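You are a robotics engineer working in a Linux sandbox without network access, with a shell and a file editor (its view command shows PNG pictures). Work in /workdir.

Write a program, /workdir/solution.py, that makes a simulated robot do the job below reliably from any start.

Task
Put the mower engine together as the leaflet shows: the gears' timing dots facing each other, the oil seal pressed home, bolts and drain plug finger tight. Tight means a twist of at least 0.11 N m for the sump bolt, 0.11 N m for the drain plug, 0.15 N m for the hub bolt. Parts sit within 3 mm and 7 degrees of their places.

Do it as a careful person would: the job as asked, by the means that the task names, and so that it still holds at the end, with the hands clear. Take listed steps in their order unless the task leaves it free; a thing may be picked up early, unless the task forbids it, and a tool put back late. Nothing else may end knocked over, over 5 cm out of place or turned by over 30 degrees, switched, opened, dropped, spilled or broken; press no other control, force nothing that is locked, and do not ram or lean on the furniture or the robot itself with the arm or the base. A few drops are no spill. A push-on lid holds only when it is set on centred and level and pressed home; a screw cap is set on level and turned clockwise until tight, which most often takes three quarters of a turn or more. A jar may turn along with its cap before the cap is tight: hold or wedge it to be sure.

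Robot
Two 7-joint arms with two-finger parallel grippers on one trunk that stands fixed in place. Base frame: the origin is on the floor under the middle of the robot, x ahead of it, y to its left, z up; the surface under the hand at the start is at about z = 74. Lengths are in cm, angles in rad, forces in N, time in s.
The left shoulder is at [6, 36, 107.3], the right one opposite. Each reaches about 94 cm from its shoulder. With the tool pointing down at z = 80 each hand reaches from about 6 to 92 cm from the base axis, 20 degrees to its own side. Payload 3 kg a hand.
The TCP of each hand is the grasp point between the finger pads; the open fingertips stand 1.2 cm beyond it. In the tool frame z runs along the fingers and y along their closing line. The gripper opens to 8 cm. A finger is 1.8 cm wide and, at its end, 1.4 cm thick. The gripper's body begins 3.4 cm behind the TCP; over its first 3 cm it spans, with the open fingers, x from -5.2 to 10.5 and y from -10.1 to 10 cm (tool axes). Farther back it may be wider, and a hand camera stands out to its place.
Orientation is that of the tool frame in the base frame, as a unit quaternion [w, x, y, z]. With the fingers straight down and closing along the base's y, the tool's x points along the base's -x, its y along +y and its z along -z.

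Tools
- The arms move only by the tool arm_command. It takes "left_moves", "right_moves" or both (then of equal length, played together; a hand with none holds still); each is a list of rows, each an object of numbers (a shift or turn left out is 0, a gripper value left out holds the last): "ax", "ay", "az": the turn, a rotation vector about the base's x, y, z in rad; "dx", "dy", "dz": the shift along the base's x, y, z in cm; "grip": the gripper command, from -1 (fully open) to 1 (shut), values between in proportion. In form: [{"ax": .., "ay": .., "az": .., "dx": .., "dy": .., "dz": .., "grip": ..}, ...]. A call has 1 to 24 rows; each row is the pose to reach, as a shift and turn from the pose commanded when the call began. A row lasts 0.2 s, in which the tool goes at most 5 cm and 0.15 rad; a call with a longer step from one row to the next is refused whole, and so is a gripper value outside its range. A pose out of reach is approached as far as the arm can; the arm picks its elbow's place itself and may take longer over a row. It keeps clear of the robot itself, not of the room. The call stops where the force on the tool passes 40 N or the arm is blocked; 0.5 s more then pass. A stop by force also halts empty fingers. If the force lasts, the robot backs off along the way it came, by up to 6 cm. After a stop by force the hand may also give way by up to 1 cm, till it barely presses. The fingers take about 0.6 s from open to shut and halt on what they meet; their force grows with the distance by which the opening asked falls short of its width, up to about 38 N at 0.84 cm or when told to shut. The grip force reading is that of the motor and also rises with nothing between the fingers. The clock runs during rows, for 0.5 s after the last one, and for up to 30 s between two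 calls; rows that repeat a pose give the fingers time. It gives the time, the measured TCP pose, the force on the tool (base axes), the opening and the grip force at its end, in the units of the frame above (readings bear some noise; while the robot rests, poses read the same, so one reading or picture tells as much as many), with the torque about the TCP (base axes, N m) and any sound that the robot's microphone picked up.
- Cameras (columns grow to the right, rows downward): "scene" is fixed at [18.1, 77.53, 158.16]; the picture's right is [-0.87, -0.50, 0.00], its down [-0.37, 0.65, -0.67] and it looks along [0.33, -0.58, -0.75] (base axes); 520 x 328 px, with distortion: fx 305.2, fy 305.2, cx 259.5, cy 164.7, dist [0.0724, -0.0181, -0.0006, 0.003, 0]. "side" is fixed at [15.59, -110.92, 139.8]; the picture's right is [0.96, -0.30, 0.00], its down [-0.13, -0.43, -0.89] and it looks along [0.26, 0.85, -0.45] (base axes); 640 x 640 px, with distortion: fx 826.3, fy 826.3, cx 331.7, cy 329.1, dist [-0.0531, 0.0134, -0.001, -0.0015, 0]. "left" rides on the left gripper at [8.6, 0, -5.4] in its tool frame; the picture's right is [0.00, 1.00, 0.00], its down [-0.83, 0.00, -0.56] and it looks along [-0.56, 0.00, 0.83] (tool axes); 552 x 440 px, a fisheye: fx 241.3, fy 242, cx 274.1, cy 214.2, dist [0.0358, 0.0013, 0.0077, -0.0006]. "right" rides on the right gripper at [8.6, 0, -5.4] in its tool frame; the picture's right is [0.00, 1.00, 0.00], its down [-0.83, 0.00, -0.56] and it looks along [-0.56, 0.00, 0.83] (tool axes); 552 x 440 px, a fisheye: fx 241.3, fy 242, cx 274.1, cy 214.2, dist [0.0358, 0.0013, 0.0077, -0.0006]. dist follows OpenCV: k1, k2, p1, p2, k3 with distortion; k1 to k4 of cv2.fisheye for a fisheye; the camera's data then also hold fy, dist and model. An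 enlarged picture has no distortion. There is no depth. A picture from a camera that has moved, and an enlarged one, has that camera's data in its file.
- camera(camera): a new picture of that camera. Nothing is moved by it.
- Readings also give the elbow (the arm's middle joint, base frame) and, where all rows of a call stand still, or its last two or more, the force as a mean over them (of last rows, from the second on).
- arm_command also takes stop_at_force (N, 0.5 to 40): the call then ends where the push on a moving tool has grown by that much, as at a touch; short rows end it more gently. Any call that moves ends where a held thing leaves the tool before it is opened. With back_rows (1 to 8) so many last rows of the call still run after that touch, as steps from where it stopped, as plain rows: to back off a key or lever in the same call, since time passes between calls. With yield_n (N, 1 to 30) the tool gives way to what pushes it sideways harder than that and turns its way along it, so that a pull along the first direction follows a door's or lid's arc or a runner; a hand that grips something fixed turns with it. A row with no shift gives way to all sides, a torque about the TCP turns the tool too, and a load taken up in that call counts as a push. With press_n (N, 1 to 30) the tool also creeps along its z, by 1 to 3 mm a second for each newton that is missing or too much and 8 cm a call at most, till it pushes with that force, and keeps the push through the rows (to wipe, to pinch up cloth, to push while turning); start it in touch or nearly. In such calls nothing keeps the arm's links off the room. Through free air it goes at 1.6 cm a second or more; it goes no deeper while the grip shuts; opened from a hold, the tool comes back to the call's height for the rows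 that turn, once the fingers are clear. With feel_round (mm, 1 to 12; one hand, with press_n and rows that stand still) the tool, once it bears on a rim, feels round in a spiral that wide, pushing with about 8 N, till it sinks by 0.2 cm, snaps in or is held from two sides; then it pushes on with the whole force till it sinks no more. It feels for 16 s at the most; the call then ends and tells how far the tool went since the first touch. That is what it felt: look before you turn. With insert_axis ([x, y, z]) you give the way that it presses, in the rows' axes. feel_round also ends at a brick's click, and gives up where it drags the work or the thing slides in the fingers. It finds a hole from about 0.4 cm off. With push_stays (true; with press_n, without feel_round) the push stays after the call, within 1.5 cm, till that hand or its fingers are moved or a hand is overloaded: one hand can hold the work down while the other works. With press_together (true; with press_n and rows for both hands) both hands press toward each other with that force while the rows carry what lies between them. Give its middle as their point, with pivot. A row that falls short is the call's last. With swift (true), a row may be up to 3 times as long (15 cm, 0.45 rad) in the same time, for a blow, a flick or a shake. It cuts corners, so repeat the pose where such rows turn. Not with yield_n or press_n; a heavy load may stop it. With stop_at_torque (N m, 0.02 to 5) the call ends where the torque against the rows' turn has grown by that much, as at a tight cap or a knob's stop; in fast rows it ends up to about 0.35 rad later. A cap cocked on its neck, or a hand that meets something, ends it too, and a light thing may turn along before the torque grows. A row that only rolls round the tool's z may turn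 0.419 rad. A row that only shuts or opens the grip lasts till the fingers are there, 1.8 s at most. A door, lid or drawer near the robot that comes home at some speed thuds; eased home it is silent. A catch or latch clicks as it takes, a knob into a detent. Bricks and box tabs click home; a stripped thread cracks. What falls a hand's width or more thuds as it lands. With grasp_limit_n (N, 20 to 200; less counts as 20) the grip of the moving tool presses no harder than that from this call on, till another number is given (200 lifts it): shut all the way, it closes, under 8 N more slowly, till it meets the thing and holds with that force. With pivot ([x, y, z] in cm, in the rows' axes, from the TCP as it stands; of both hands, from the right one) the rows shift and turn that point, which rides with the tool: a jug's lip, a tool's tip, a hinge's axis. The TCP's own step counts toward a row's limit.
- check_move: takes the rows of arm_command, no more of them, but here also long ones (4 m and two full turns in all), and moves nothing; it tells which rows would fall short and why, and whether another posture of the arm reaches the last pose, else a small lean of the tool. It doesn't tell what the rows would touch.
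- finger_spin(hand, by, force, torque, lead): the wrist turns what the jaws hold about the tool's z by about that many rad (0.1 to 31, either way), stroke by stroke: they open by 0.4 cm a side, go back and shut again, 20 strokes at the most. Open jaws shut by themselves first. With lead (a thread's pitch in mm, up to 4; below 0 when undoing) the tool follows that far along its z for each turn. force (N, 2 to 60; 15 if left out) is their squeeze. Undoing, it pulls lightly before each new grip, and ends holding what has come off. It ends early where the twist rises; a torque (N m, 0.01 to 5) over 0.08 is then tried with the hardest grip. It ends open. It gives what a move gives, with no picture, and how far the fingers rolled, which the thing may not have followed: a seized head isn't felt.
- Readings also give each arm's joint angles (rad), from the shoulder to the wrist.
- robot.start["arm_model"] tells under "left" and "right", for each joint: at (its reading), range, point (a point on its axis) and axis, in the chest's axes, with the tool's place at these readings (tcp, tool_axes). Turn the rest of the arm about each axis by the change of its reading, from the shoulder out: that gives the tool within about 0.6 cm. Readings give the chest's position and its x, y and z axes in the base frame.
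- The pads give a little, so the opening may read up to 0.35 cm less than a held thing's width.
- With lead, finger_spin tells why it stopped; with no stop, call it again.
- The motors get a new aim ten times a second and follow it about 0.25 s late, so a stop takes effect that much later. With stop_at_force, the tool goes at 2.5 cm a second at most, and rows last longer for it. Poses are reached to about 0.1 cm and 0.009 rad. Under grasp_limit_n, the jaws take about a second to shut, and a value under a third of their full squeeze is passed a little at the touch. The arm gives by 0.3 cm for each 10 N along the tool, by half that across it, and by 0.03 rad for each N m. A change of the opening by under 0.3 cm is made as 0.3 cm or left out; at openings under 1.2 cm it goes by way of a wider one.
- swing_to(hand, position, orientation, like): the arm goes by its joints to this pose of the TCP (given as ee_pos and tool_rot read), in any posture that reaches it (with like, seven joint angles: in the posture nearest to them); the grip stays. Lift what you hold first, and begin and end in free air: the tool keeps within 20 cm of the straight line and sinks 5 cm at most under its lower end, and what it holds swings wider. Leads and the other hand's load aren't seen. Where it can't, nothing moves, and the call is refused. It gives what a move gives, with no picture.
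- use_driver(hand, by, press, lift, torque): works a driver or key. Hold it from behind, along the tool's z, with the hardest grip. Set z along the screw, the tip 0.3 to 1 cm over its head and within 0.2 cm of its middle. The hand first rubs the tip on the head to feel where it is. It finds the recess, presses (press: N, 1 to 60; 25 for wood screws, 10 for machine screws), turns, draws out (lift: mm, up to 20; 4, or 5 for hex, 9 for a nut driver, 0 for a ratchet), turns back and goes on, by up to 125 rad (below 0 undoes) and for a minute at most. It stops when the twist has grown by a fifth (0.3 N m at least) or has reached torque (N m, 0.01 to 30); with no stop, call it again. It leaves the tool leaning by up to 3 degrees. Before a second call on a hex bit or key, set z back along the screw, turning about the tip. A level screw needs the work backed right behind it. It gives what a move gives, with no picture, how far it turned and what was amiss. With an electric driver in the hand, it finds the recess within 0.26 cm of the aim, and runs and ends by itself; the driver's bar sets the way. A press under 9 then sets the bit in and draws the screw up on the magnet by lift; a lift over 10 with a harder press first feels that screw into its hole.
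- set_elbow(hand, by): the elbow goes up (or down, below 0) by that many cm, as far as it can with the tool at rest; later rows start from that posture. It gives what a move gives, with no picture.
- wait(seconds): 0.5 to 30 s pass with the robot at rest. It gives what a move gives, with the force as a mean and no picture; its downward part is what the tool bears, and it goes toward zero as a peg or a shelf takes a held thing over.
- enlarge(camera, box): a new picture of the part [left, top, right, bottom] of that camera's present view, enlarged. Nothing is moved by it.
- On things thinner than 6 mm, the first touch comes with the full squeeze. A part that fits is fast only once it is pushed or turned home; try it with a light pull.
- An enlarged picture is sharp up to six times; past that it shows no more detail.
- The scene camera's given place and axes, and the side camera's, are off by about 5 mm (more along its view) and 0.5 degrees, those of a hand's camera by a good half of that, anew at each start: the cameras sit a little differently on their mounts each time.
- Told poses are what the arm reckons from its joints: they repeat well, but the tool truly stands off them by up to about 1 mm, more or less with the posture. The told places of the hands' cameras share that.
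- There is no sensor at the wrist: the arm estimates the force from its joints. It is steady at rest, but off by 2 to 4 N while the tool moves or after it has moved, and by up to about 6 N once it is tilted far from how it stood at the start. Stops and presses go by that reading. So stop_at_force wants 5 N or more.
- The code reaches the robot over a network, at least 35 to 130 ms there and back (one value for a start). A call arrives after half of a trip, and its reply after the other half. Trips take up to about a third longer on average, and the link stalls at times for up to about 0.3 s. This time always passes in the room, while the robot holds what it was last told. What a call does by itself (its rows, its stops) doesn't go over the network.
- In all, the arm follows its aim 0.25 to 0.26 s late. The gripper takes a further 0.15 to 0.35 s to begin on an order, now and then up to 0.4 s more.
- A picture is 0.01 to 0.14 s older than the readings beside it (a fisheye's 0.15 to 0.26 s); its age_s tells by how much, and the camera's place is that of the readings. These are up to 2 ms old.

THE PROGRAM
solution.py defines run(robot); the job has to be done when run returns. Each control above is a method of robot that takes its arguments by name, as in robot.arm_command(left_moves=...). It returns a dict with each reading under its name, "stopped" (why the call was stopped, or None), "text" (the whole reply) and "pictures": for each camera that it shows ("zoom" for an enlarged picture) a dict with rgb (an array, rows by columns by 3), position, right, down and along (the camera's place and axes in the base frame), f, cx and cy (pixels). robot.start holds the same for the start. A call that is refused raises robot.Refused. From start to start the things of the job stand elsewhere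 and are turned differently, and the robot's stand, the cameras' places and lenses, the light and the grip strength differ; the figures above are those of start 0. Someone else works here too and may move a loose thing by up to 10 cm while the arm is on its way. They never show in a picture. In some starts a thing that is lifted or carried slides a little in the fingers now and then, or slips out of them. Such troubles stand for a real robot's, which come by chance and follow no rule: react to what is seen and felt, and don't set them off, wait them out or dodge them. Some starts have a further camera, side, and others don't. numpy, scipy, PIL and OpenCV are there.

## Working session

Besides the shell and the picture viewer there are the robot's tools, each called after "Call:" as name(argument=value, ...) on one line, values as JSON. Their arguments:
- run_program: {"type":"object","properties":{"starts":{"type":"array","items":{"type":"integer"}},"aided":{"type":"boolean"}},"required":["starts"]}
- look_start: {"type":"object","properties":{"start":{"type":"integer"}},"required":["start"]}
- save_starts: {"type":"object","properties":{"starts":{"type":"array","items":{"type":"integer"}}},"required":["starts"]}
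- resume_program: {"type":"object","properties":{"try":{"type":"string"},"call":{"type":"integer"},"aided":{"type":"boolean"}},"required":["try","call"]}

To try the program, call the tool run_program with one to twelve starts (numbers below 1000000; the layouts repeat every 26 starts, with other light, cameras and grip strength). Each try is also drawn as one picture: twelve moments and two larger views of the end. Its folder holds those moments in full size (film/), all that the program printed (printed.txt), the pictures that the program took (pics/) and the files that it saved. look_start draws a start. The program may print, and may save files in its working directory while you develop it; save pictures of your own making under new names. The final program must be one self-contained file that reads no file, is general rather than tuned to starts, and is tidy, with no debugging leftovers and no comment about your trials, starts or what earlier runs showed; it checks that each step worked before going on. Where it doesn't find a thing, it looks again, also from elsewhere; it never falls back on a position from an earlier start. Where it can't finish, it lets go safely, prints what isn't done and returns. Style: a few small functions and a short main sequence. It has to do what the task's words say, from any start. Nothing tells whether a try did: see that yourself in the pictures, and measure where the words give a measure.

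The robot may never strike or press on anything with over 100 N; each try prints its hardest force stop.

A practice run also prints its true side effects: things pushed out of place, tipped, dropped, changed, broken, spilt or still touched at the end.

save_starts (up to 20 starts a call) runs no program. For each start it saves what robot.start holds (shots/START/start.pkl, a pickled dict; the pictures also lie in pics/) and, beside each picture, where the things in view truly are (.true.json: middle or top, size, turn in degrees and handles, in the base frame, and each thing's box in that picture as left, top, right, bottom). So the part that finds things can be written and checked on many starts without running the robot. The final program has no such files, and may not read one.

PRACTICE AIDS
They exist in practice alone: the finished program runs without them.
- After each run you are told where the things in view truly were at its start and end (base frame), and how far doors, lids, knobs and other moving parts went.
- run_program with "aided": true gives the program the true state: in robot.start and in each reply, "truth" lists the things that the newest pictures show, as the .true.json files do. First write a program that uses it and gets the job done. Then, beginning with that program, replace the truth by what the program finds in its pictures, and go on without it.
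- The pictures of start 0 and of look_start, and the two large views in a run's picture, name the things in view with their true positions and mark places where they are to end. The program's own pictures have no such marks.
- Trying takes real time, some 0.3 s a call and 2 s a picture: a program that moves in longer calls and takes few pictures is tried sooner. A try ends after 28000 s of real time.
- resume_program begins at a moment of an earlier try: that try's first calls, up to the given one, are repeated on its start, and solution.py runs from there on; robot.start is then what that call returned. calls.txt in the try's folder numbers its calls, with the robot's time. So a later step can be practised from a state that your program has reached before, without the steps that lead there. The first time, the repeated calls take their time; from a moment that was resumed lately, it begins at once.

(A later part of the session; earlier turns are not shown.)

```bash
cd /workdir && cat src/d_arms.py src/f_handling.py
```

```text
# ----------------------------------------------------------------------------------------- arms

DOWN = pose(axes=np.diag([-1., 1., -1.]))
CAMERA_PLACE = (8.6, 0, -5.4)
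FOREARM = np.array([(0, 2, 6), (.06, -3.5, 5.6), (0, -8, 5.7), (.18, -8.5, 4.7), (.34, -8, 4.7), (.5, -4, 5.5), (.62, 0, 6)])


class Trouble(Exception):
    """A step went wrong; the text says how."""


class Refusal(Trouble):
    """The robot did not take a call."""


class Arm:
    """The kinematics of one arm, for many postures at once."""

    def __init__(self, start, name):
        model, chest = start['arm_model'][name], pose(start['chest position'], np.array(start['chest axes']).T)
        self.zero, self.range = np.array(model['at']), np.array(model['range'])
        self.points, self.axes = carry(chest, model['point']), unit(np.array(model['axis']) @ chest[:3, :3].T)
        self.tool = chest @ pose(model['tcp'], np.array(model['tool_axes']).T)
        self.shoulder = self.points[0]
        self.other_shoulder = disc(23, 0, 200, at=self.shoulder[:2] * (1, -1))

    def forward(self, joints):
        frames = np.tile(np.eye(4), (len(joints), 1, 1))
        points, axes = np.zeros((2, len(joints), 7, 3))
        for k in range(7):
            axes[:, k] = frames[:, :3, :3] @ self.axes[k]
            points[:, k] = frames[:, :3, :3] @ self.points[k] + frames[:, :3, 3]
            frames[:, :3, 3] -= points[:, k]
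            frames[:, :3] = turn(axes[:, k] * (joints[:, k] - self.zero[k])[:, None]) @ frames[:, :3]
            frames[:, :3, 3] += points[:, k]
        return frames @ self.tool, points, axes

    def solve(self, goals, joints, rounds=30):
        """Postures for the goals from the given ones, and their strain (inf where none is found)."""
        low, high = (self.range + [.1, -.1]).T
        for step in range(rounds + 1):
            tools, points, axes = self.forward(joints)
            error = np.c_[(goals[:, :3, 3] - tools[:, :3, 3]) / 30,
                          Rotation.from_matrix(goals[:, :3, :3] @ tools[:, :3, :3].mT).as_rotvec()]
            pinch = np.maximum(0, low + .4 - joints) - np.maximum(0, joints - high + .4)
            if step == rounds:
                strain = 4 * (pinch ** 2).sum(1) + .3 * joints[:, 2] ** 2 + .1 * joints[:, 4] ** 2
                return joints, np.where((norm(error, axis=1) < .004) & (joints[:, 3] > .35), strain, np.inf)
            rates = np.concatenate([np.cross(axes, tools[:, None, :3, 3] - points) / 30, axes], 2).mT
            ease = (pinch - joints * [0, 0, .15, 0, .05, 0, 0]) * (step < rounds - 8)
            rest = error - (rates @ ease[..., None])[..., 0]
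            change = ease + (rates.mT @ np.linalg.solve(rates @ rates.mT + 1e-3 * np.eye(6), rest[..., None]))[..., 0]
            joints = np.clip(joints + change / np.maximum(1, 2.5 * abs(change).max(1, keepdims=True)), low, high)

    def postures(self, goals):
        """The easiest posture for each goal, and its strain."""
        seeds = np.tile([0, .3, 0, 1.7, 0, 1.2, 0], (3, len(goals), 1))
        seeds[..., 0] = np.arctan2(*(goals[:, 1::-1, 3] - self.shoulder[1::-1]).T) * self.axes[0, 2]
        seeds[..., 6] = np.array([-2.7, -.8, 1.1])[:, None]
        joints, strain = self.solve(np.tile(goals, (3, 1, 1)), seeds.reshape(-1, 7))
        best = strain.reshape(3, -1).argmin(0) * len(goals) + np.arange(len(goals))
        return joints[best], strain[best]

    def balls(self, joints):
        """Centres of the balls that fill the FOREARM: each lies a share of the way to the elbow, and outwards."""
        _, points, axes = self.forward(joints)
        elbow, wrist, across = points[:, 3], points[:, 4], axes[:, 5] * np.sign(self.shoulder[1])
        return np.stack([wrist + share * (elbow - wrist) + side * across for share, side, _ in FOREARM], 1)


class Hand:
    """One arm with its gripper and camera."""

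    def __init__(self, robot, name, readings):
        self.robot, self.name, self.readings = robot, name, readings
        self.arm, self.mount = Arm(robot.start, name), np.zeros(6)
        self.lens = {key: value for key, value in robot.start['pictures'][name].items() if key != 'rgb'}
        self.size = np.array(robot.start['pictures'][name]['rgb'].shape[1::-1])
        self.offset, told = np.zeros(3), View(self.lens, self.mount).told
        self.offset = told[:3, 3] - carry(self.tool, CAMERA_PLACE)
        self.camera, self.aim = inv(self.tool) @ told, self.tool
        self.load = self.grasp = self.origin = None
        self.snaps = 0

    def call(self, control, **arguments):
        try:
            reply = getattr(self.robot, control)(**arguments)
        except self.robot.Refused as refusal:
            raise Refusal(f'{control} was refused: {refusal}') from refusal
        self.readings.update(reply)
        self.snaps += 'snap' in reply['text'].partition('heard')[2]
        if self.load and 'left the tool' in str(reply.get('stopped')):
            self.aim, self.origin = self.tool, None
            raise Trouble(f'the {self.load.kind} slipped out')
        return reply

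    def reading(self, name):
        return np.array(self.readings[f'{self.name}_{name}'])

    @property
    def tool(self):
        """The tool's pose, as the camera's told place has it."""
        axes = Rotation.from_quat(np.roll(self.reading('tool_rot'), -1)).as_matrix()
        return pose(self.reading('ee_pos') + self.offset, axes)

    @property
    def opening(self):
        return float(self.reading('opening'))

    def way_to(self, goal):
        """The shift and turn from the commanded pose to a goal."""
        return np.r_[(goal - self.aim)[:3, 3], rotation_between(self.aim, goal)]

    def note_aim(self, aim, reply):
        """Keep track of the commanded pose; it is the measured one after a hard stop or where the arm fell short."""
        lost = 'measured one' in reply['text'] or 'out of reach' in reply['text'] or not close(aim, self.tool, 1, .1)
        self.aim = self.tool if lost else aim
        return not reply['stopped']

    def send(self, steps, grip=None, **options):
        """Play rows of shift and turn; returns whether nothing stopped them."""
        rows = [dict(zip(('dx', 'dy', 'dz', 'ax', 'ay', 'az'), map(float, step))) for step in steps]
        if grip is not None:
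            for row, opening in zip(rows, np.broadcast_to(grip, len(rows))):
                row['grip'] = float(np.clip(1 - opening / 4, -1, 1))
        reply, way = self.call('arm_command', **{self.name + '_moves': rows}, **options), steps[-1]
        if reply['stopped']:
            along = way * np.repeat((1, 400), 3)
            way = way * (self.way_to(self.tool) @ along) / (way @ along + 1e-9)
        aim = shifted(turned(self.aim, way[3:], self.aim[:3, 3]), way[:3])
        return self.note_aim(self.tool if 'press_n' in options else aim, reply)

    def grip(self, opening, **options):
        self.send(np.zeros((2, 6)), opening, **options)

    def move(self, goal, guard=None, stride=3., **options):
        """Go straight to a pose; a guard stops at that force. Returns whether nothing stopped it."""
        way = self.way_to(goal)
        count = math.ceil(max(norm(way[:3]) / stride, norm(way[3:]) / (.05 if guard else .12), 1))
        if guard:
            options['stop_at_force'] = guard
        for done in range(0, count, 22):
            shares = np.minimum(np.arange(1, min(22, count - done) + 3), min(22, count - done)) / count
            if not self.send(shares[:, None] * way, **options):
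                return False
        return True

    def creep(self, goal, guard=10., stride=1.):
        """A guarded move that goes on as long as it gains ground. Returns the distance still to go."""
        left = math.inf
        for _ in range(6):
            free = self.move(goal, guard, stride)
            before, left = left, norm(goal[:3, 3] - self.tool[:3, 3])
            if free or left < .05 or left > before - .08:
                break
        return left

    def press(self, force, rows=12, way=(0, 0, 0)):
        """Push straight down, on the spot or along a way, giving way to the sides; the push stays on afterwards."""
        steps = np.outer(np.arange(1, rows + 1) / rows, np.r_[way, 0, 0, 0])
        self.send(steps, press_n=force, yield_n=10 if steps.any() else 2, insert_axis=[0, 0, -1])

    def stroke(self, start, opening, angle, **options):
        """Let go, roll back to the start pose, grip and roll clockwise; returns the angle that it got round."""
        roll, rest = np.r_[0, 0, 0, self.aim[:3, 2]], self.way_to(start)
        back = rest @ roll
        rows = [0 * roll, *np.outer(np.linspace(0, back, math.ceil(abs(back) / .41) + 1)[1:], roll), rest, rest]
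        if not self.send(rows, [opening] * (len(rows) - 1) + [0], grasp_limit_n=200):
            raise Trouble('the hand met something as it turned')
        rows = np.outer(np.linspace(0, angle, math.ceil(angle / .41) + 1)[1:], np.r_[0, 0, 0, self.aim[:3, 2]])
        self.send(rows, **options)
        return rotation_between(start, self.aim) @ start[:3, 2]

    def twist(self, opening, back):
        """Roll back open, grip, roll a little clockwise, hold and let go; returns the torque that the thing withstood."""
        angles = np.r_[0, -back, -back, -back, .07 - back, [.14 - back] * 3]
        self.send(np.outer(angles, np.r_[0, 0, 0, self.aim[:3, 2]]), [opening] * 3 + [0] * 5)
        held = self.reading('ft_torque')
        self.grip(opening)
        return (self.reading('ft_torque') - held) @ self.aim[:3, 2]

    def swing(self, goal, joints):
        """Go to a pose by the joints; returns whether nothing stopped it, or None where the arm finds no way."""
        turn_to = np.roll(Rotation.from_matrix(goal[:3, :3]).as_quat(), 1)
        with contextlib.suppress(Refusal):
            return self.note_aim(goal, self.call('swing_to', hand=self.name, position=(goal[:3, 3] - self.offset).tolist(),
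                                                 orientation=turn_to.tolist(), like=joints.tolist()))

    def glide(self, goal, joints):
        """A guarded move that ends in a swing if the arm can't go straight; returns whether it got there."""
        return self.move(goal, 16) and (close(goal, self.tool, .6, .06) or self.swing(goal, joints))

    def view_from(self, tool):
        """What the camera would see from a pose of the tool; it has no picture."""
        camera = tool @ self.camera
        axes = dict(zip(('right', 'down', 'along', 'position'), camera[:3].T))
        return View({**self.lens, **axes}, self.mount, [(Model(HAND_BODY + fingers(self.opening)), tool)])

    def framed(self, pixels):
        """Which pixels lie in the part of the picture that the hand leaves free."""
        return (pixels > 10).all(-1) & (pixels < (self.size[0] - 10, self.lens['cy'] + 70)).all(-1)

    def look(self, points=None):
        """An enlarged picture that takes in the points, or else the whole picture."""
        aim = self.view_from(self.tool)
        if points is None:
            picture = self.call('camera', camera=self.name)['pictures'][self.name]
        else:
            pixels = np.clip(aim.pixels(points), 20, (self.size[0] - 20, self.lens['cy'] + 135))
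            half = np.clip(np.ptp(pixels, axis=0).max() / 2, 46, 170)
            middle = np.clip((pixels.min(0) + pixels.max(0)) / 2, half, self.size - half)
            frame = np.r_[middle - half, middle + half].astype(int).tolist()
            picture = self.call('enlarge', camera=self.name, box=frame)['pictures']['zoom']
        drift = picture['position'] - carry(self.tool, CAMERA_PLACE)
        self.offset, self.aim = self.offset + drift, shifted(self.aim, drift / 2)
        return View(picture, self.mount, self.view_from(self.tool).screens)


# ------------------------------------------------------------------------------------- handling

Dot = collections.namedtuple('Dot', 'place weights contrast')
DOTS = {'crank gear': Dot((0, 1.75, 1.2), (0, 1, -1), .15), 'camshaft': Dot((0, -3.05, 5.8), (-1, 0, 0), .12)}


def rise(scene, hand):
    gap = scene.level + CRUISE - hand.tool[2, 3]
    if gap > 1:
        lifts = np.minimum([.4, 1, 2, 3.5, 6, *range(9, int(gap) + 8, 4)], gap)
        hand.send(np.outer(lifts[:np.argmax(lifts) + 1], [0, 0, 1, 0, 0, 0]))


def cruise(scene, hand, goal, joints):
    """Swing to a pose high above the bench; in stages, if the arm can't do it at once."""
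    arrived = hand.swing(goal, joints)
    if arrived is None:
        postures = np.linspace(hand.reading('joint angles'), joints, 5)[1:]
        tools = hand.arm.forward(postures)[0]
        tools[:, 2, 3], tools[-1] = np.maximum(tools[:, 2, 3], scene.level + CRUISE), goal
        arrived = all(map(hand.swing, tools, hand.arm.solve(tools, postures)[0]))
    if not arrived:
        raise Trouble('the arm did not get there')


def park(scene, hand):
    goal = pose((30, math.copysign(62, hand.arm.shoulder[1]), scene.level + CRUISE + 4)) @ DOWN
    if norm(goal[:3, 3] - hand.tool[:3, 3]) > 3:
        rise(scene, hand)
        cruise(scene, hand, goal, hand.arm.postures(goal[None])[0][0])


def fly(scene, hand, tool, joints):
    """Bring a hand to cruising height above a pose; the other hand makes room first."""
    rise(scene, hand)
    for other in scene.hands:
        if other is not hand:
            park(scene, other)
    cruise(scene, hand, scene.perch(hand, tool), joints)


def headroom(scene, hand, tool, room):
    """How far above a pose the hand has to be to have that much room all round."""
    skin = hand_skin(round(hand.opening, 1))
    return lift_needed(scene.blocks(), spread(tool[None], skin), skin[:, 3] + room)[0]


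def lower(scene, hand, goal, opening=None):
    """Down to a pose: briskly through free air, guarded near things and with a load."""
    brisk = max(scene.level + 11 - goal[2, 3], headroom(scene, hand, goal, 2))
    if not hand.load and hand.tool[2, 3] > goal[2, 3] + brisk + 1:
        hand.move(raised(goal, brisk), stride=4, grip=opening)
    elif opening:
        hand.grip(opening)
    if norm(goal[:3, 3] - hand.tool[:3, 3]) > .15 and hand.creep(goal) > .3:
        raise Trouble('the hand met something on its way down')


def leanings(model, frame, floor):
    """The frame of a lying thing with one end or the other propped up."""
    middle, skin = carry(frame, model.height / 2 * Z), model.skin(.5)
    frames = np.array([turned(frame, pitch * laid(frame)[:3, 1], middle) for pitch in np.linspace(-.6, .6, 13)])
    return raised(frames, floor - spread(frames, skin)[..., 2].min(1))


def fit_tumbled(thing, views, frame, floor, reach, screens):
    """Refine the frame of a thing that isn't upright; at rest on the floor, if that fits about as well."""
    model, spin, along = thing.model, .08 * (not thing.round), flat(0, 0, floor, heading(frame[:3, 2]))
    centre, tilt = model.height / 2 * Z, min(model.rests, key=lambda tilt: abs(tilt - tilt_of(frame)))
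    rest = along @ model.tipped(tilt) @ inv(laid(frame)) @ frame
    rest = shifted(rest, (carry(frame, centre) - carry(rest, centre)) * [1, 1, 0])
    axes, level = laid(frame)[:3, [2, 1, 0]], np.c_[np.eye(3), rest[:3, 2], Y, Z]
    frame, share = refine(model, views, frame, (.2, .2, .15, spin, .05, .05), reach, screens, axes, centre)
    rest, other = refine(model, views, rest, (.2, .2, .02, spin, 0, .05), reach + .1, screens, level, centre)
    return rest if other > share - .06 else frame, max(share, other)


def locate(scene, thing, views, span=1., sweep=None, propped=True):
    """Fit a resting thing to the pictures, within span of its known place; returns the share of edges that fit."""
    model, screens, floor = thing.model, scene.screens(thing), scene.floor(thing.foot)
    tilted = math.sin(tilt_of(thing.frame)) > .1
    sweep = sweep or min(.3, span / model.radius / 4 * (1 + 2 * tilted))
    angles = np.linspace(-sweep, sweep, max(7, int(sweep / .05))) if tilted or not thing.round else [0]
    frames = [turned(thing.frame, angle * Z, thing.middle) for angle in angles]
    steps, reach = np.linspace(-span, span, 21), max(.12, span / 6)
    starts = [likeliest(model, views, frames, grid(steps, steps, [0]), span / 10, screens, .03 / span)]
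    if thing.lying and propped:
        frames = [turned(frame, angle * Z, thing.middle) for frame in leanings(model, starts[0], floor) for angle in (-.08, 0, .08)]
        starts.append(likeliest(model, views, frames, grid(*[np.linspace(-1, 1, 17)] * 2, [0]), .12, screens, .02))
    fits = []
    for handicap, frame in zip((0, .04), starts):
        if thing.kind in THREADED:
            frame = likeliest(model, views, thing.rolls(frame), grid(*[steps[9:12]] * 2, [0]), span / 10, screens)
        frame, share = (refine(model, views, frame, (.2, .2, .05, 0, 0, .08 * (not thing.round)), reach, screens)
                        if thing.upright else fit_tumbled(thing, views, frame, floor, reach, screens))
        fits.append((share - handicap, laid(frame) if thing.lying else frame))
    share, frame = max(fits, key=lambda fit: fit[0])
    thing.frame = frame if share > .35 else thing.frame
    return share


def shows(scene, thing, view):
    """The share of a thing's edges that a picture has where they are expected; None if the thing is hidden."""
    points, normals = view.model_edges(thing.model, thing.frame, scene.screens(thing))
    if len(points) > 20:
        return view.match(view.pixels(points), normals, max(2., .1 * view.scale(thing.place)))[1].mean()
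    return None


def read_dot(scene, thing, views):
    """Turn a gear's frame by whole teeth to where its timing dot shows; returns whether it shows."""
    dot = DOTS[thing.kind]
    frames = thing.frame @ spins(next(prism.count for prism in thing.model.prisms if isinstance(prism, Gear)))
    points, contrast, weight = spread(frames, dot.place + grid(*[(-.07, .07)] * 2, [0])), 0, 1e-9
    for view in views:
        seen = view.sees(points.mean(1) + .1 * Z, scene.screens()) * view.scale(thing.place)
        tone = np.log(view.sample(view.pixels(points)).mean(1)) @ dot.weights
        contrast, weight = contrast + seen * (tone - np.maximum(np.roll(tone, 2), np.roll(tone, -2))), weight + seen
    contrast = contrast / weight + np.zeros(len(frames))
    second, best = np.argsort(contrast)[-2:]
    clear = contrast[best] > max(dot.contrast, 1.6 * contrast[second])
    thing.frame = frames[best * clear]
    return clear


def route(scene, hand, goal, joints, berth):
    """Tool poses and postures on the way to a goal, well inside the bench's edges and a berth from the engine's middle."""
    postures = np.linspace(hand.reading('joint angles'), hand.arm.solve(goal[None], joints[None])[0][0], 200)
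    middle = carry(scene.bench, ENGINE_MIDDLE)[:2]
    places = hand.arm.forward(postures)[0][:, :2, 3] - middle
    skirting = unit(places) * np.maximum(norm(places, axis=1, keepdims=True), berth) + middle
    skirting = np.clip(skirting, scene.bare.min(0)[:2] + 1, scene.bare.max(0)[:2] - 1)
    places = np.r_[places[:1] + middle, skirting, places[-1:] + middle]
    line = np.c_[places, np.r_[postures[:1], postures, postures[-1:]]]
    lengths = np.r_[0, np.cumsum(abs(np.diff(line, axis=0) / (8, 8, *[.5] * 7)).max(1) + 1e-6)]
    shares = np.linspace(0, 1, 1 + math.ceil(lengths[-1]))
    line = np.array([np.interp(shares * lengths[-1], lengths, column) for column in line.T]).T
    tools = hand.arm.forward(line[:, 2:])[0]
    tools[:, :3, 3] = np.c_[line[:, :2], np.interp(shares, (0, 1), (hand.aim[2, 3], goal[2, 3]))]
    tools[0], tools[-1] = hand.aim, goal
    return tools, hand.arm.solve(tools, line[:, 2:])[0]


def skim(scene, hand, tools, postures, margin):
    """The same way, as low as the things under it allow; gives the postures' strain too."""
    passed = np.array([part_way(*ends, share) for ends in itertools.pairwise(tools) for share in np.linspace(0, 1, 7)])
    balls = hand.arm.balls(np.linspace(postures[:-1], postures[1:], 7, axis=1).reshape(-1, 7))
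    points = np.r_[hand_skin(round(hand.opening, 1))[:, :3], carry(inv(hand.grasp), hand.load.model.skin(.8))]
    blocks, sunk = [box(-200, 200, -200, 200, 0, scene.level + 1.5), *scene.blocks()], passed[:, 2, 3] - scene.level
    lifts = np.maximum(lift_needed(blocks, spread(raised(passed, -sunk), points), np.full(len(points), margin)),
                       lift_needed(blocks, balls - sunk[:, None, None] * Z, FOREARM[:, 2] + 1))
    heights = scene.level + lifts.reshape(-1, 7).max(1)
    tools = raised(tools, np.maximum(np.r_[heights, tools[-1, 2, 3]], np.r_[tools[0, 2, 3], heights]) - tools[:, 2, 3])
    return tools, *hand.arm.solve(tools, postures)


def waypoints(scene, hand, frame, joints, tries):
    """A way for the held thing to above a frame: low and round the engine at first, higher and straighter on later tries."""
    central, margin = norm((frame - scene.bench)[:2, 3]) < 1, 1.8 + hand.load.model.radius / 6 + 2.2 * tries
    for berth in (15, 11, 0)[2 if central else tries:]:
        tools, postures, strain = skim(scene, hand, *route(scene, hand, frame @ hand.grasp, joints, berth), margin)
        strain += crowding([hand.arm.other_shoulder], hand.arm.balls(postures), FOREARM[:, 2])
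        if strain.max() < 2 + 2 * strain[[0, -1]].max() < np.inf and abs(np.diff(postures, axis=0)).max() < .8:
            break
    return tools, postures


def ferry(scene, hand, frame, joints):
    """Carry the held thing to above a frame; where it doesn't get on, go back a little and try another way."""
    for tries in range(3):
        hand.creep(waypoints(scene, hand, frame, joints, tries)[0][0], 30)
        if hand.load.model.radius > 5 or tries:
            regard(scene, hand)
        for tool, posture in zip(*waypoints(scene, hand, frame, joints, tries)):
            before = hand.aim
            if not close(tool, before, .2, .02) and not hand.glide(tool, posture):
                hand.creep(before, 20)
                break
        else:
            return
    raise Trouble(f'the {hand.load.kind} met something on its way')


def regard(scene, hand):
    """Look at the held thing, and note how it sits in the fingers."""
    thing, grasp = hand.load, hand.grasp
    thing.frame, model = hand.tool @ inv(grasp), thing.model
    view, screens, centre = hand.look(thing.corners(.8)), scene.screens(), grasp[:3, 3]
    views = [view.reddened() if thing.kind == 'gasket' else view]
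    side, up = hand.tool[:3, 1], thing.frame[:3, 2]
    axes, spin = np.c_[unit(np.cross(side, up)), side, up], .06 * (not thing.round)

    def fitted(frame, tilt, handicap):
        slack = (.15, .06, .1, .4 * tilt, tilt, spin)
        frame, share = refine(model, views, frame, slack, .15 + model.radius * tilt, screens, axes, centre)
        return share - handicap, frame

    shifts = grid(np.linspace(-.3, .3, 7), np.linspace(-.15, .15, 5), (-.1, 0, .1)) @ axes.T
    near = likeliest(model, views, thing.rolls(thing.frame), shifts, .1, screens, .2)
    fits = [fitted(near, 0, 0), fitted(near, .06, .06)]
    if max(fit[0] for fit in fits) < .7 or model.height > 3 * model.radius:
        turns = grid([0], np.linspace(-.6, .6, 17), np.linspace(-.18, .18, 9) if model.radius > 5 else [0]) @ axes.T
        frames = [turned(frame, vector, hand.tool[:3, 3]) for vector in turns for frame in thing.rolls(thing.frame)]
        shifts = grid(np.linspace(-.6, .6, 9), [0], np.linspace(-1.2, .3, 11)) @ axes.T
        fits.append(fitted(likeliest(model, views, frames, shifts, .15 + model.radius / 50, screens), .06, .07))
    share, frame = max(fits, key=lambda fit: fit[0])
    thing.frame = frame
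    if share < .35:
        raise Trouble(f'the {thing.kind} is not seen in the hand')
    hand.grasp = inv(thing.frame) @ hand.tool


def sight_case(scene, hand, near):
    """How far from its known place this hand sees the engine round a point, and the pictures."""
    views = [hand.look(), hand.look(near + 4 * grid((-1, 1), (-1, 1), (0,)))]
    target = next((thing for thing in scene.things if thing.kind == 'cover' and thing.seated), scene.case)
    screens = scene.screens(target) + ([(hand.load.model, hand.load.frame)] if hand.load else [])
    shifts = grid(*[np.linspace(-.4, .4, 11)] * 2, (-.12, 0, .12))
    frame = likeliest(target.model, views, [target.frame], shifts, .08, screens, .1)
    frame, share = refine(target.model, views, frame, (.1, .1, .06, 0, 0, 0), .12, screens)
    return (frame[:3, 3] - target.place) * (share > .3), views
```

```bash
cd /workdir && cat src/e_planning.py | head -330
```

```text
# ------------------------------------------------------------------------------------- planning

BENCH_LEVEL, CRUISE = 74, 34
Fit = collections.namedtuple('Fit', 'seats mouth tips width drop spins play least_drop', defaults=(24, .8, 0))
FITS = {  # where a part sits and first meets the engine; how it is gripped, and how far it may slide down by itself
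    'crank gear': Fit([(0, 0, 7)], 18.15, 1.28, 3.1, 1.3, 1),
    'camshaft': Fit([(*CAM, 2.4)], 4.1, 6.2, 1.44, .3, 1),
    'strainer': Fit([(*STRAINER, 5.8)], 7.22, 1.9, 2, .3),
    'governor gear': Fit([(*GOVERNOR, 7)], 10, 1.3, 1.6, .6, 16),
    'washer': Fit([(0, 0, 9.2)], 18.15, .05, 3.8, 1),
    'spool': Fit([(*GOVERNOR, 9.05)], 10, .45, 1.3, .4),
    'dowel': Fit([(*at, 6.8) for at in DOWEL_HOLES], 8, 1.45, 1, .2),
    'gasket': Fit([(0, 0, 8)], 9.2, -.7, .87, .95, 1),
    'cover': Fit([(0, 0, 8.12)], 16.6, 3.5, 4.36, .3, 1),
    'sump bolt': Fit([(*at, 7.72) for at in BOLT_HOLES], 11.1, 4.58, 1.25, 2.5, 24, 1.2, 1.8),
    'drain plug': Fit([(*DRAIN, 11.2)], 11.6, 1.62, 1.7, .2, 6),
    'seal': Fit([(0, 0, 13)], 18.15, .36, .55, 5),
    'pulley': Fit([(0, 0, 13.9)], 18.15, .6, 4.8, 1),
    'hub': Fit([(0, 0, 15.7)], 18.15, 1.9, 5.2, .3),
    'hub bolt': Fit([(0, 0, 17.6)], 18.9, 2.76, 1.6, .6),
}
THREADED, SOFT, FIXTURES = ('sump bolt', 'drain plug', 'hub bolt'), ('gasket', 'seal'), ('case', 'racks')
FASTENERS = (*THREADED, 'seal')
TILTS = (0, 15, -15, 30, -30, 40, -40, 50, -50, 58)
COVER_WEIGHT = (-1.6, 2.4, 0)
PROD = 'shut on the head of a sump bolt'  # in place of an opening: the bolt serves as a thin, long finger
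Grasps = collections.namedtuple('Grasps', 'tools cost width opening ends', defaults=[None])
Plan = collections.namedtuple('Plan', 'cost hand grasp width opening fetch_joints seat seat_joints', defaults=[None])


class Thing:
    """A part, a fixture or an unknown obstacle, and where it is."""

    def __init__(self, kind, frame, model=None):
        self.kind, self.frame, self.model = kind, frame, model or MODELS[kind]
        self.seated = self.fast = False

    @property
    def place(self):
        return self.frame[:3, 3]

    @property
    def middle(self):
        return carry(self.frame, self.model.height / 2 * Z)

    @property
    def foot(self):
        """The point under the middle that is as low as the thing reaches."""
        return np.r_[self.middle[:2], self.place[2] - self.model.tipped(tilt_of(self.frame))[2, 3]]

    @property
    def upright(self):
        return tilt_of(self.frame) < .1

    @property
    def lying(self):
        """Whether it is a bolt on its side."""
        return self.kind in THREADED and .6 < tilt_of(self.frame) < 2.4

    @property
    def resting(self):
        """Whether it is tilted as it would be on a bare floor."""
        return abs(np.array(self.model.rests) - tilt_of(self.frame)).min() < .01

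    @property
    def round(self):
        return FITS[self.kind].spins == 24 and self.kind not in THREADED

    def reversed(self, frame):
        """The frame with the thing turned end for end."""
        return frame @ pose(self.model.height * Z, turn(math.pi * X))

    def rolls(self, frame):
        """The frame with each turn that a hexagon head may have."""
        return frame @ spins(60)[range(-5, 5) if self.kind in THREADED else [0]]

    def blocks(self):
        """Upright prisms from the floor up that cover the thing."""
        lean = math.sin(tilt_of(self.frame))
        for prism in self.model.prisms:
            ends = carry(self.frame, [(x, y, z) for x, y, _ in prism.circles for z in (prism.low, prism.high)])
            radii = np.repeat(prism.circles[:, 2], 2) + .14 * (isinstance(prism, Gear) or self.kind == 'racks')
            circles = np.c_[ends[:, :2], radii][::1 if lean > .1 else 2]
            yield Prism(circles, 0, (ends[:, 2] + lean * radii).max(), None if lean > .1 else prism.wall)

    def corners(self, margin):
        """Points round the thing, to aim a picture at."""
        middles = carry(self.frame, [(x, y, z) for prism in self.model.prisms for x, y, _ in prism.circles
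                                     for z in (prism.low, prism.high)])
        radii = np.array([r for prism in self.model.prisms for r in prism.circles[:, 2] for _ in range(2)])
        ways = np.r_[np.eye(3), -np.eye(3)] @ self.frame[:3, :3].T
        reach = radii[:, None] * [1, 1, 0, 1, 1, 0] + margin
        return (middles[:, None] + reach[..., None] * ways).reshape(-1, 3)


@functools.cache
def hand_skin(opening):
    """Points on the hand, each with the room that it needs."""
    if opening is PROD:
        fit = FITS['sump bolt']
        bolt = carry(inv(upright_grasp(fit.tips, 0)), MODELS['sump bolt'].skin(.35))
        return np.r_[np.c_[bolt, np.full(len(bolt), .1)], hand_skin(fit.width)]
    pads = Model(fingers(opening)).skin(.35)
    return np.r_[np.c_[pads, np.where(pads[:, 2] > -1, .03, .12)], np.c_[BODY_SKIN, np.full(len(BODY_SKIN), .3)]]


def sides(blocks, points, reach):
    """For each block near the points: the block, which points, and their level distance from it."""
    order = points[:, 2].argsort()
    x, y, z = points[order].T.copy()
    for block in blocks:
        near = np.flatnonzero(abs(x[:z.searchsorted(block.high + reach)] - block.middle[0]) < block.radius + reach)
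        near = order[near[abs(y[near] - block.middle[1]) < block.radius + reach]]
        if len(near):
            yield block, near, block.gap(points[near])


def crowding(blocks, points, room, steep=np.inf):
    """A cost for each set of points: it grows as they near the blocks, and steeply where one lacks its room."""
    count, size = points.shape[:2]
    points, cost = points.reshape(-1, 3), np.zeros(count)
    for block, near, side in sides(blocks, points, 2 + room.max()):
        gaps = np.full(count, 9.)
        np.minimum.at(gaps, near // size, corner_distance(side, points[near, 2] - block.high) - room[near % size])
        cost += np.where(gaps < 0, 1 + steep * (abs(gaps) + .1), np.exp(-abs(gaps) / .4))
    return cost


def hand_crowding(blocks, tools, opening, costs=0.):
    """Adds the crowding of the open hand to the costs of poses; a few of its points weed out most poses first."""
    skin, crowd = hand_skin(opening), np.where(np.isfinite(costs), np.zeros(len(tools)), np.inf)
    for points in (skin[::23], skin):
        free = np.isfinite(crowd)
        crowd[free] = crowding(blocks, spread(tools[free], points), points[:, 3]) if free.any() else 0
    return costs + crowd


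def lift_needed(blocks, points, room):
    """How far each set of points has to rise for every point to have its room above the blocks."""
    count, size = points.shape[:2]
    points, lift = points.reshape(-1, 3), np.zeros(count)
    for block, near, side in sides(blocks, points, room.max()):
        need = room[near % size]
        np.maximum.at(lift, near // size, (side < need) * (block.high + need - points[near, 2]))
    return lift


def snagged(thing, tools, opening):
    """Which poses the open hand can't come straight down to without touching a thing."""
    points, hit = spread(inv(thing.frame) @ tools, hand_skin(opening)), np.zeros(len(tools), bool)
    for lift in (0, .5, 1, 1.7, 2.6, 4):
        above = points + lift * thing.frame[2, :3]
        near = np.nonzero(abs(above).max(-1) < max(thing.model.radius, thing.model.height))
        hit[near[0][thing.model.distance(above[near]) < 0]] = True
    return hit


def spread(tools, points):
    return points[:, :3] @ tools[:, :3, :3].mT + tools[:, None, :3, 3]


def raised(frames, lifts):
    frames = frames.copy()
    frames[..., 2, 3] += lifts
    return frames


def spins(count):
    return np.array([flat(0, 0, 0, k * 2 * math.pi / count) for k in range(count)])


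def upright_grasp(tips, tilt):
    """The tool over the z axis, leaning about its closing line, with its lowest corner at a height."""
    low, aside = 1.2 * math.cos(tilt) + .9 * abs(math.sin(tilt)), 1.2 * abs(math.sin(tilt)) - .9 * math.cos(tilt)
    return pose((math.copysign(max(aside, 0), tilt), 0, tips + low), turn(tilt * Y)) @ DOWN


def band_grips(model):
    """Frames on the band of a soft ring, away from any ears, with their y axis across it."""
    rim, out = next(model.prisms[0].outlines(min(.8, 4 / model.radius)))
    middles = rim - out * model.prisms[0].wall / 2
    free = np.all([np.ones(len(rim)), *(ear.beside(middles) > .9 for ear in model.prisms[1:])], 0)
    return np.array([flat(*at, heading(way) + side * math.pi / 2)
                     for at, way in zip(middles[free], out[free]) for side in (-1, 1)])


@functools.cache
def top_grasps(kind):
    """Grasps of a part from its upper end."""
    fit, soft, own, families = FITS[kind], kind in SOFT, list(Thing(kind, np.eye(4)).blocks()), []
    sides = band_grips(MODELS[kind]) if soft else spins(12)[1::2] if kind in THREADED else spins(24)
    for short, tilt in itertools.product((0, .35)[:1 + (fit.tips < 0)], np.radians(TILTS[3 * soft:])):
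        tools = sides @ upright_grasp(fit.tips + short, tilt)
        sag = .6 * abs(tools[:, :3, 1] @ np.cross(COVER_WEIGHT, Z)) * (kind == 'cover')
        costs = 2 * abs(tilt) + 4 * short + sag + hand_crowding(own, tools, fit.width + .9)
        families.append(Grasps(tools, costs, fit.width, fit.width + .9))
    return families


def lying_grasps(thing, floor):
    """Grasps of a bolt, by its shank or its head, that leave its tip free."""
    shank, flange = thing.model.prisms[1:3]
    local = inv(flat(*thing.place[:2], floor + .08, heading(thing.frame[:3, 2]))) @ thing.frame
    crest, face = carry(local, (0, 0, flange.low))[0] - flange.radius * local[2, 2], carry(local, (0, 0, flange.high))
    for lean in np.radians([50, 40, 30, 15, 0]):
        grasps = upright_grasp(0, lean) @ spins(2)
        corner = carry(grasps[0], (-.9, 0, 1.2))[0]
        if shank.high > 4:
            x = crest - .2 - corner - (2 * flange.radius - .2) * math.tan(lean)
            yield Grasps(inv(local) @ flat(x, 0) @ grasps, 2 * abs(lean - .4), 2 * shank.radius, 2 * shank.radius + .9)
        if lean:
            x, z = face[0] + .1 + 1.8 * math.cos(lean) - corner, max(0, face[2] - 1.8 * math.sin(lean))
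            width, cost = FITS[thing.kind].width, 1.5 + .7 * (shank.high > 4) + 2 * abs(lean - .6)
            yield Grasps(inv(local) @ flat(x, 0, z) @ grasps, cost, width, width + .9)


def pinched(tools, points, margin):
    """Which of the points lie between the pads, grown by a margin, and their span along the closing line."""
    x, y, z = np.moveaxis(spread(inv(tools), points), -1, 0)
    between = (abs(x) < .9 + margin) & (z < 1.2 + margin)
    return between, np.where(between, y, 9).min(1), np.where(between, y, -9).max(1)


def rough_grasps(thing, floor, chance, square, count=1200):
    """Random grasps across and along a thing, however it rests; only square ones are sure to hold it as it is."""
    along, skew, lean, roll, offset, lift = chance.uniform(-1, 1, (6, count, 1))
    side, length, tilted = np.arange(count)[:, None] % 6, thing.model.height, math.sin(tilt_of(thing.frame)) > .1
    yaw, free, thin = math.pi * (side + skew), tilted and not square, tilted and thing.middle[2] < floor + 1.2
    endwise, lean = (side < 2) & free, 1.15 * np.cbrt(lean) if square else .95 * lean
    skew, roll = free * np.where(endwise, .15, .8) * skew ** 3, free * np.where(endwise, .15, .45) * roll ** 3
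    yaw = heading(thing.frame[:3, 2]) + skew + math.pi * (side + endwise / 2) if tilted else yaw
    tools = np.tile(np.eye(4), (count, 1, 1))
    tools[:, :3, :3] = axes = turn(yaw * Z) @ turn(roll * X) @ turn(lean * Y) @ DOWN[:3, :3]
    tools[:, :3, 3] = carry(thing.frame, (.5 + .55 * along) * length * Z)
    tools[:, :3, 3] += .9 * offset * axes[..., 0] - (.6 + .4 * square * lift) * axes[..., 2]
    lowest = floor + .08 + abs(axes[:, 2]) @ (.9, 2.4, 1.2)
    tools[:, 2, 3] = lowest + .5 * lift[:, 0] ** 4 if thin else np.maximum(lowest, tools[:, 2, 3])
    skin = carry(thing.frame, thing.model.skin(max(.25, thing.model.radius / 10)))
    (_, low, high), (_, firm_low, firm_high) = pinched(tools, skin, .12), pinched(tools, skin, -.12)
    tools[:, :3, 3] += axes[..., 1] * ((low + high) / 2)[:, None]
    held = length * pinched(tools, carry(thing.frame, np.linspace(0, length, 50)[:, None] * Z), -.05)[0].mean(1)
    costs = (3 * abs(np.sin(2 * skew)) + abs(lean) + 3 * abs(roll) + abs(along) + endwise)[:, 0] + 1.5 / (held + .05)
    firm = (held > min(.25, length / 4)) & (firm_high - firm_low > high - low - .1 - .5 * abs(skew[:, 0]))
    firm &= (skin @ axes[..., 2].T).min(0) - (tools[:, :3, 3] * axes[..., 2]).sum(1) > -3.1
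    openings = np.ceil((high - low + .45 + .3 * square) / .25) * .25
    for opening in np.unique(openings[firm & (openings < 8)]):
        some = firm & (openings == opening)
        yield Grasps(inv(thing.frame) @ tools[some], costs[some], None, opening)


def put_down(thing, grasps, tilt):
    """The grasps, with the thing's frames over the origin of a floor: as it is, or at a tilt with the hand on top."""
    frames = np.array([shifted(thing.frame, -thing.foot) if tilt is None else
                       thing.model.tipped(tilt) @ flat(0, 0, 0, -heading(tool[:3, 2])) for tool in grasps.tools])
    skin = hand_skin(grasps.opening)
    lifts = np.maximum(0, (skin[:, 3] + .03 - spread(frames @ grasps.tools, skin)[..., 2]).max(1))
    return grasps._replace(cost=grasps.cost + np.where(lifts < .4, 3 * lifts, np.inf), ends=raised(frames, lifts))


def righting_tilts(thing):
    """Tilts to let a tumbled thing go at, so that it comes to rest nearer to upright; the best first."""
    model, now = thing.model, tilt_of(thing.frame)
    ends = {tilt: max(model.settled(tilt - .2), model.settled(tilt + min(.2, .6 * tilt)))
            for tilt in (*model.rests, .15, *LEANS[25::25])}
    tilts = [tilt for tilt, end in ends.items() if end < now - .1 and abs(tilt - end) < .9 and now - tilt < 1.8]
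    return sorted(tilts, key=lambda tilt: (ends[tilt], abs(tilt - ends[tilt])))[:8]


def rough_pushes(thing, floor, finger, over, draws):
    """Poses with one fingertip beside a thing or just over its crest, by seven numbers each; they end pushed along."""
    (opening, side), (yaw, lean, roll, course, gap, lift, along) = finger, draws.T[..., None]
    tools, ways = np.tile(np.eye(4), (len(draws), 1, 1)), turn(math.pi * course * Z)[..., 0]
    tools[:, :3, :3] = turn(math.pi * yaw * Z) @ turn(.7 * roll * X) @ turn(1.15 * lean * Y) @ DOWN[:3, :3]
    hand = hand_skin(opening)[:-len(BODY_SKIN)]
    pad = spread(tools, hand[hand[:, 2] > 4] if opening is PROD else Model(fingers(opening)[3 * side:][:1]).skin(.35))
    lowest = pad[..., 2].min(1, keepdims=True)
    tips = np.c_[np.average(pad[..., :2], 1, (pad[..., 2:] < lowest[:, None] + .5 - .4 * over) * np.ones(2)), lowest]
    skin = thing.model.skin(max(.5, thing.model.radius / 8))
    skin = carry(thing.frame, skin[skin[:, 2].argsort()])
    spots = skin[((norm(skin[:, None, :2] - skin[:, :2], axis=-1) < .6) * (skin[:, 2] - skin[:, 2:])).max(1) < (.08 if over else 99)]
    spots, gap = spots[((along[:, 0] + 1) / 2 * len(spots)).astype(int)], .15 + .15 * gap if over else 1.5 + gap
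    spots[:, 2] = spots[:, 2] + .3 if over else floor + .12 + lift[:, 0] ** 4 * np.maximum(0, spots[:, 2] - floor - .4)
    tools[:, :3, 3] = spots - tips - gap * ways
    askew = abs(np.cross(ways, spots - skin.mean(0))[:, 2]) / max(thing.model.radius, thing.model.height / 2)
    ends, tools = pose() + np.zeros((len(draws), 1, 1)), inv(thing.frame) @ tools
    ends[:, :3, 3] = (2.5 + gap) * ways - .5 * over * Z
    grazing = np.maximum(0, .15 - thing.model.distance(spread(tools, hand[::7])).min(1))
    skimming = 3 if over else 2 * np.clip(spots[:, 2] - thing.middle[2] + .4, 0, 1)
    costs = 5 * askew + abs(lean[:, 0]) + abs(roll[:, 0]) + 20 * grazing + skimming + (opening is PROD)
    return Grasps(tools, costs, None, opening, ends @ thing.frame)


def bred(cost_of, chance, size, count=300):
    """Rows of size numbers between -1 and 1, bred from random ones for low cost."""
    draws = chance.uniform(-1, 1, (2 * count, size))
    for step in np.geomspace(.25, .04, 8):
        best = draws[cost_of(draws).argsort()[:count // 6]]
        draws = (np.r_[best, best.repeat(5, 0) + chance.normal(0, step, (5 * len(best), size))] + 1) % 2 - 1
    return draws


class Scene:
    """What is known of the bench, and the hands that work on it."""

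    def __init__(self, hands):
        self.hands, self.things, self.level = hands, [], BENCH_LEVEL
        self.bench = self.case = self.bare = self.task = self.trail = None
        self.just_seen, self.setbacks, self.chance = False, 0, np.random.default_rng(0)

    def place_engine(self, bench):
        self.bench, self.level, self.case, self.trail = bench, bench[2, 3], Thing('case', bench, CASE), bench[:3, 3]
        self.things = [self.case, Thing('racks', bench, RACKS)]

    def loose(self, *kinds):
        return [thing for thing in self.things if thing.kind in (kinds or FITS) and not thing.seated]

    def unfastened(self, kind):
        """The parts of a kind that stand in their seats but have yet to be tightened or pressed home."""
        return [thing for at in FITS[kind].seats if kind in FASTENERS for thing in self.things if thing.kind == kind
                and thing.seated and not thing.fast and norm((thing.place - carry(self.bench, at))[:2]) < 1]

    def seats(self, kind):
        """The seats for a kind of part that are still empty."""
        seats = [self.bench @ flat(*at) for at in FITS[kind].seats]
        return [seat for seat in seats if not any(
            thing.kind == kind and thing.seated and norm((thing.frame - seat)[:2, 3]) < 1 for thing in self.things)]

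    def whim(self, size=None):
```

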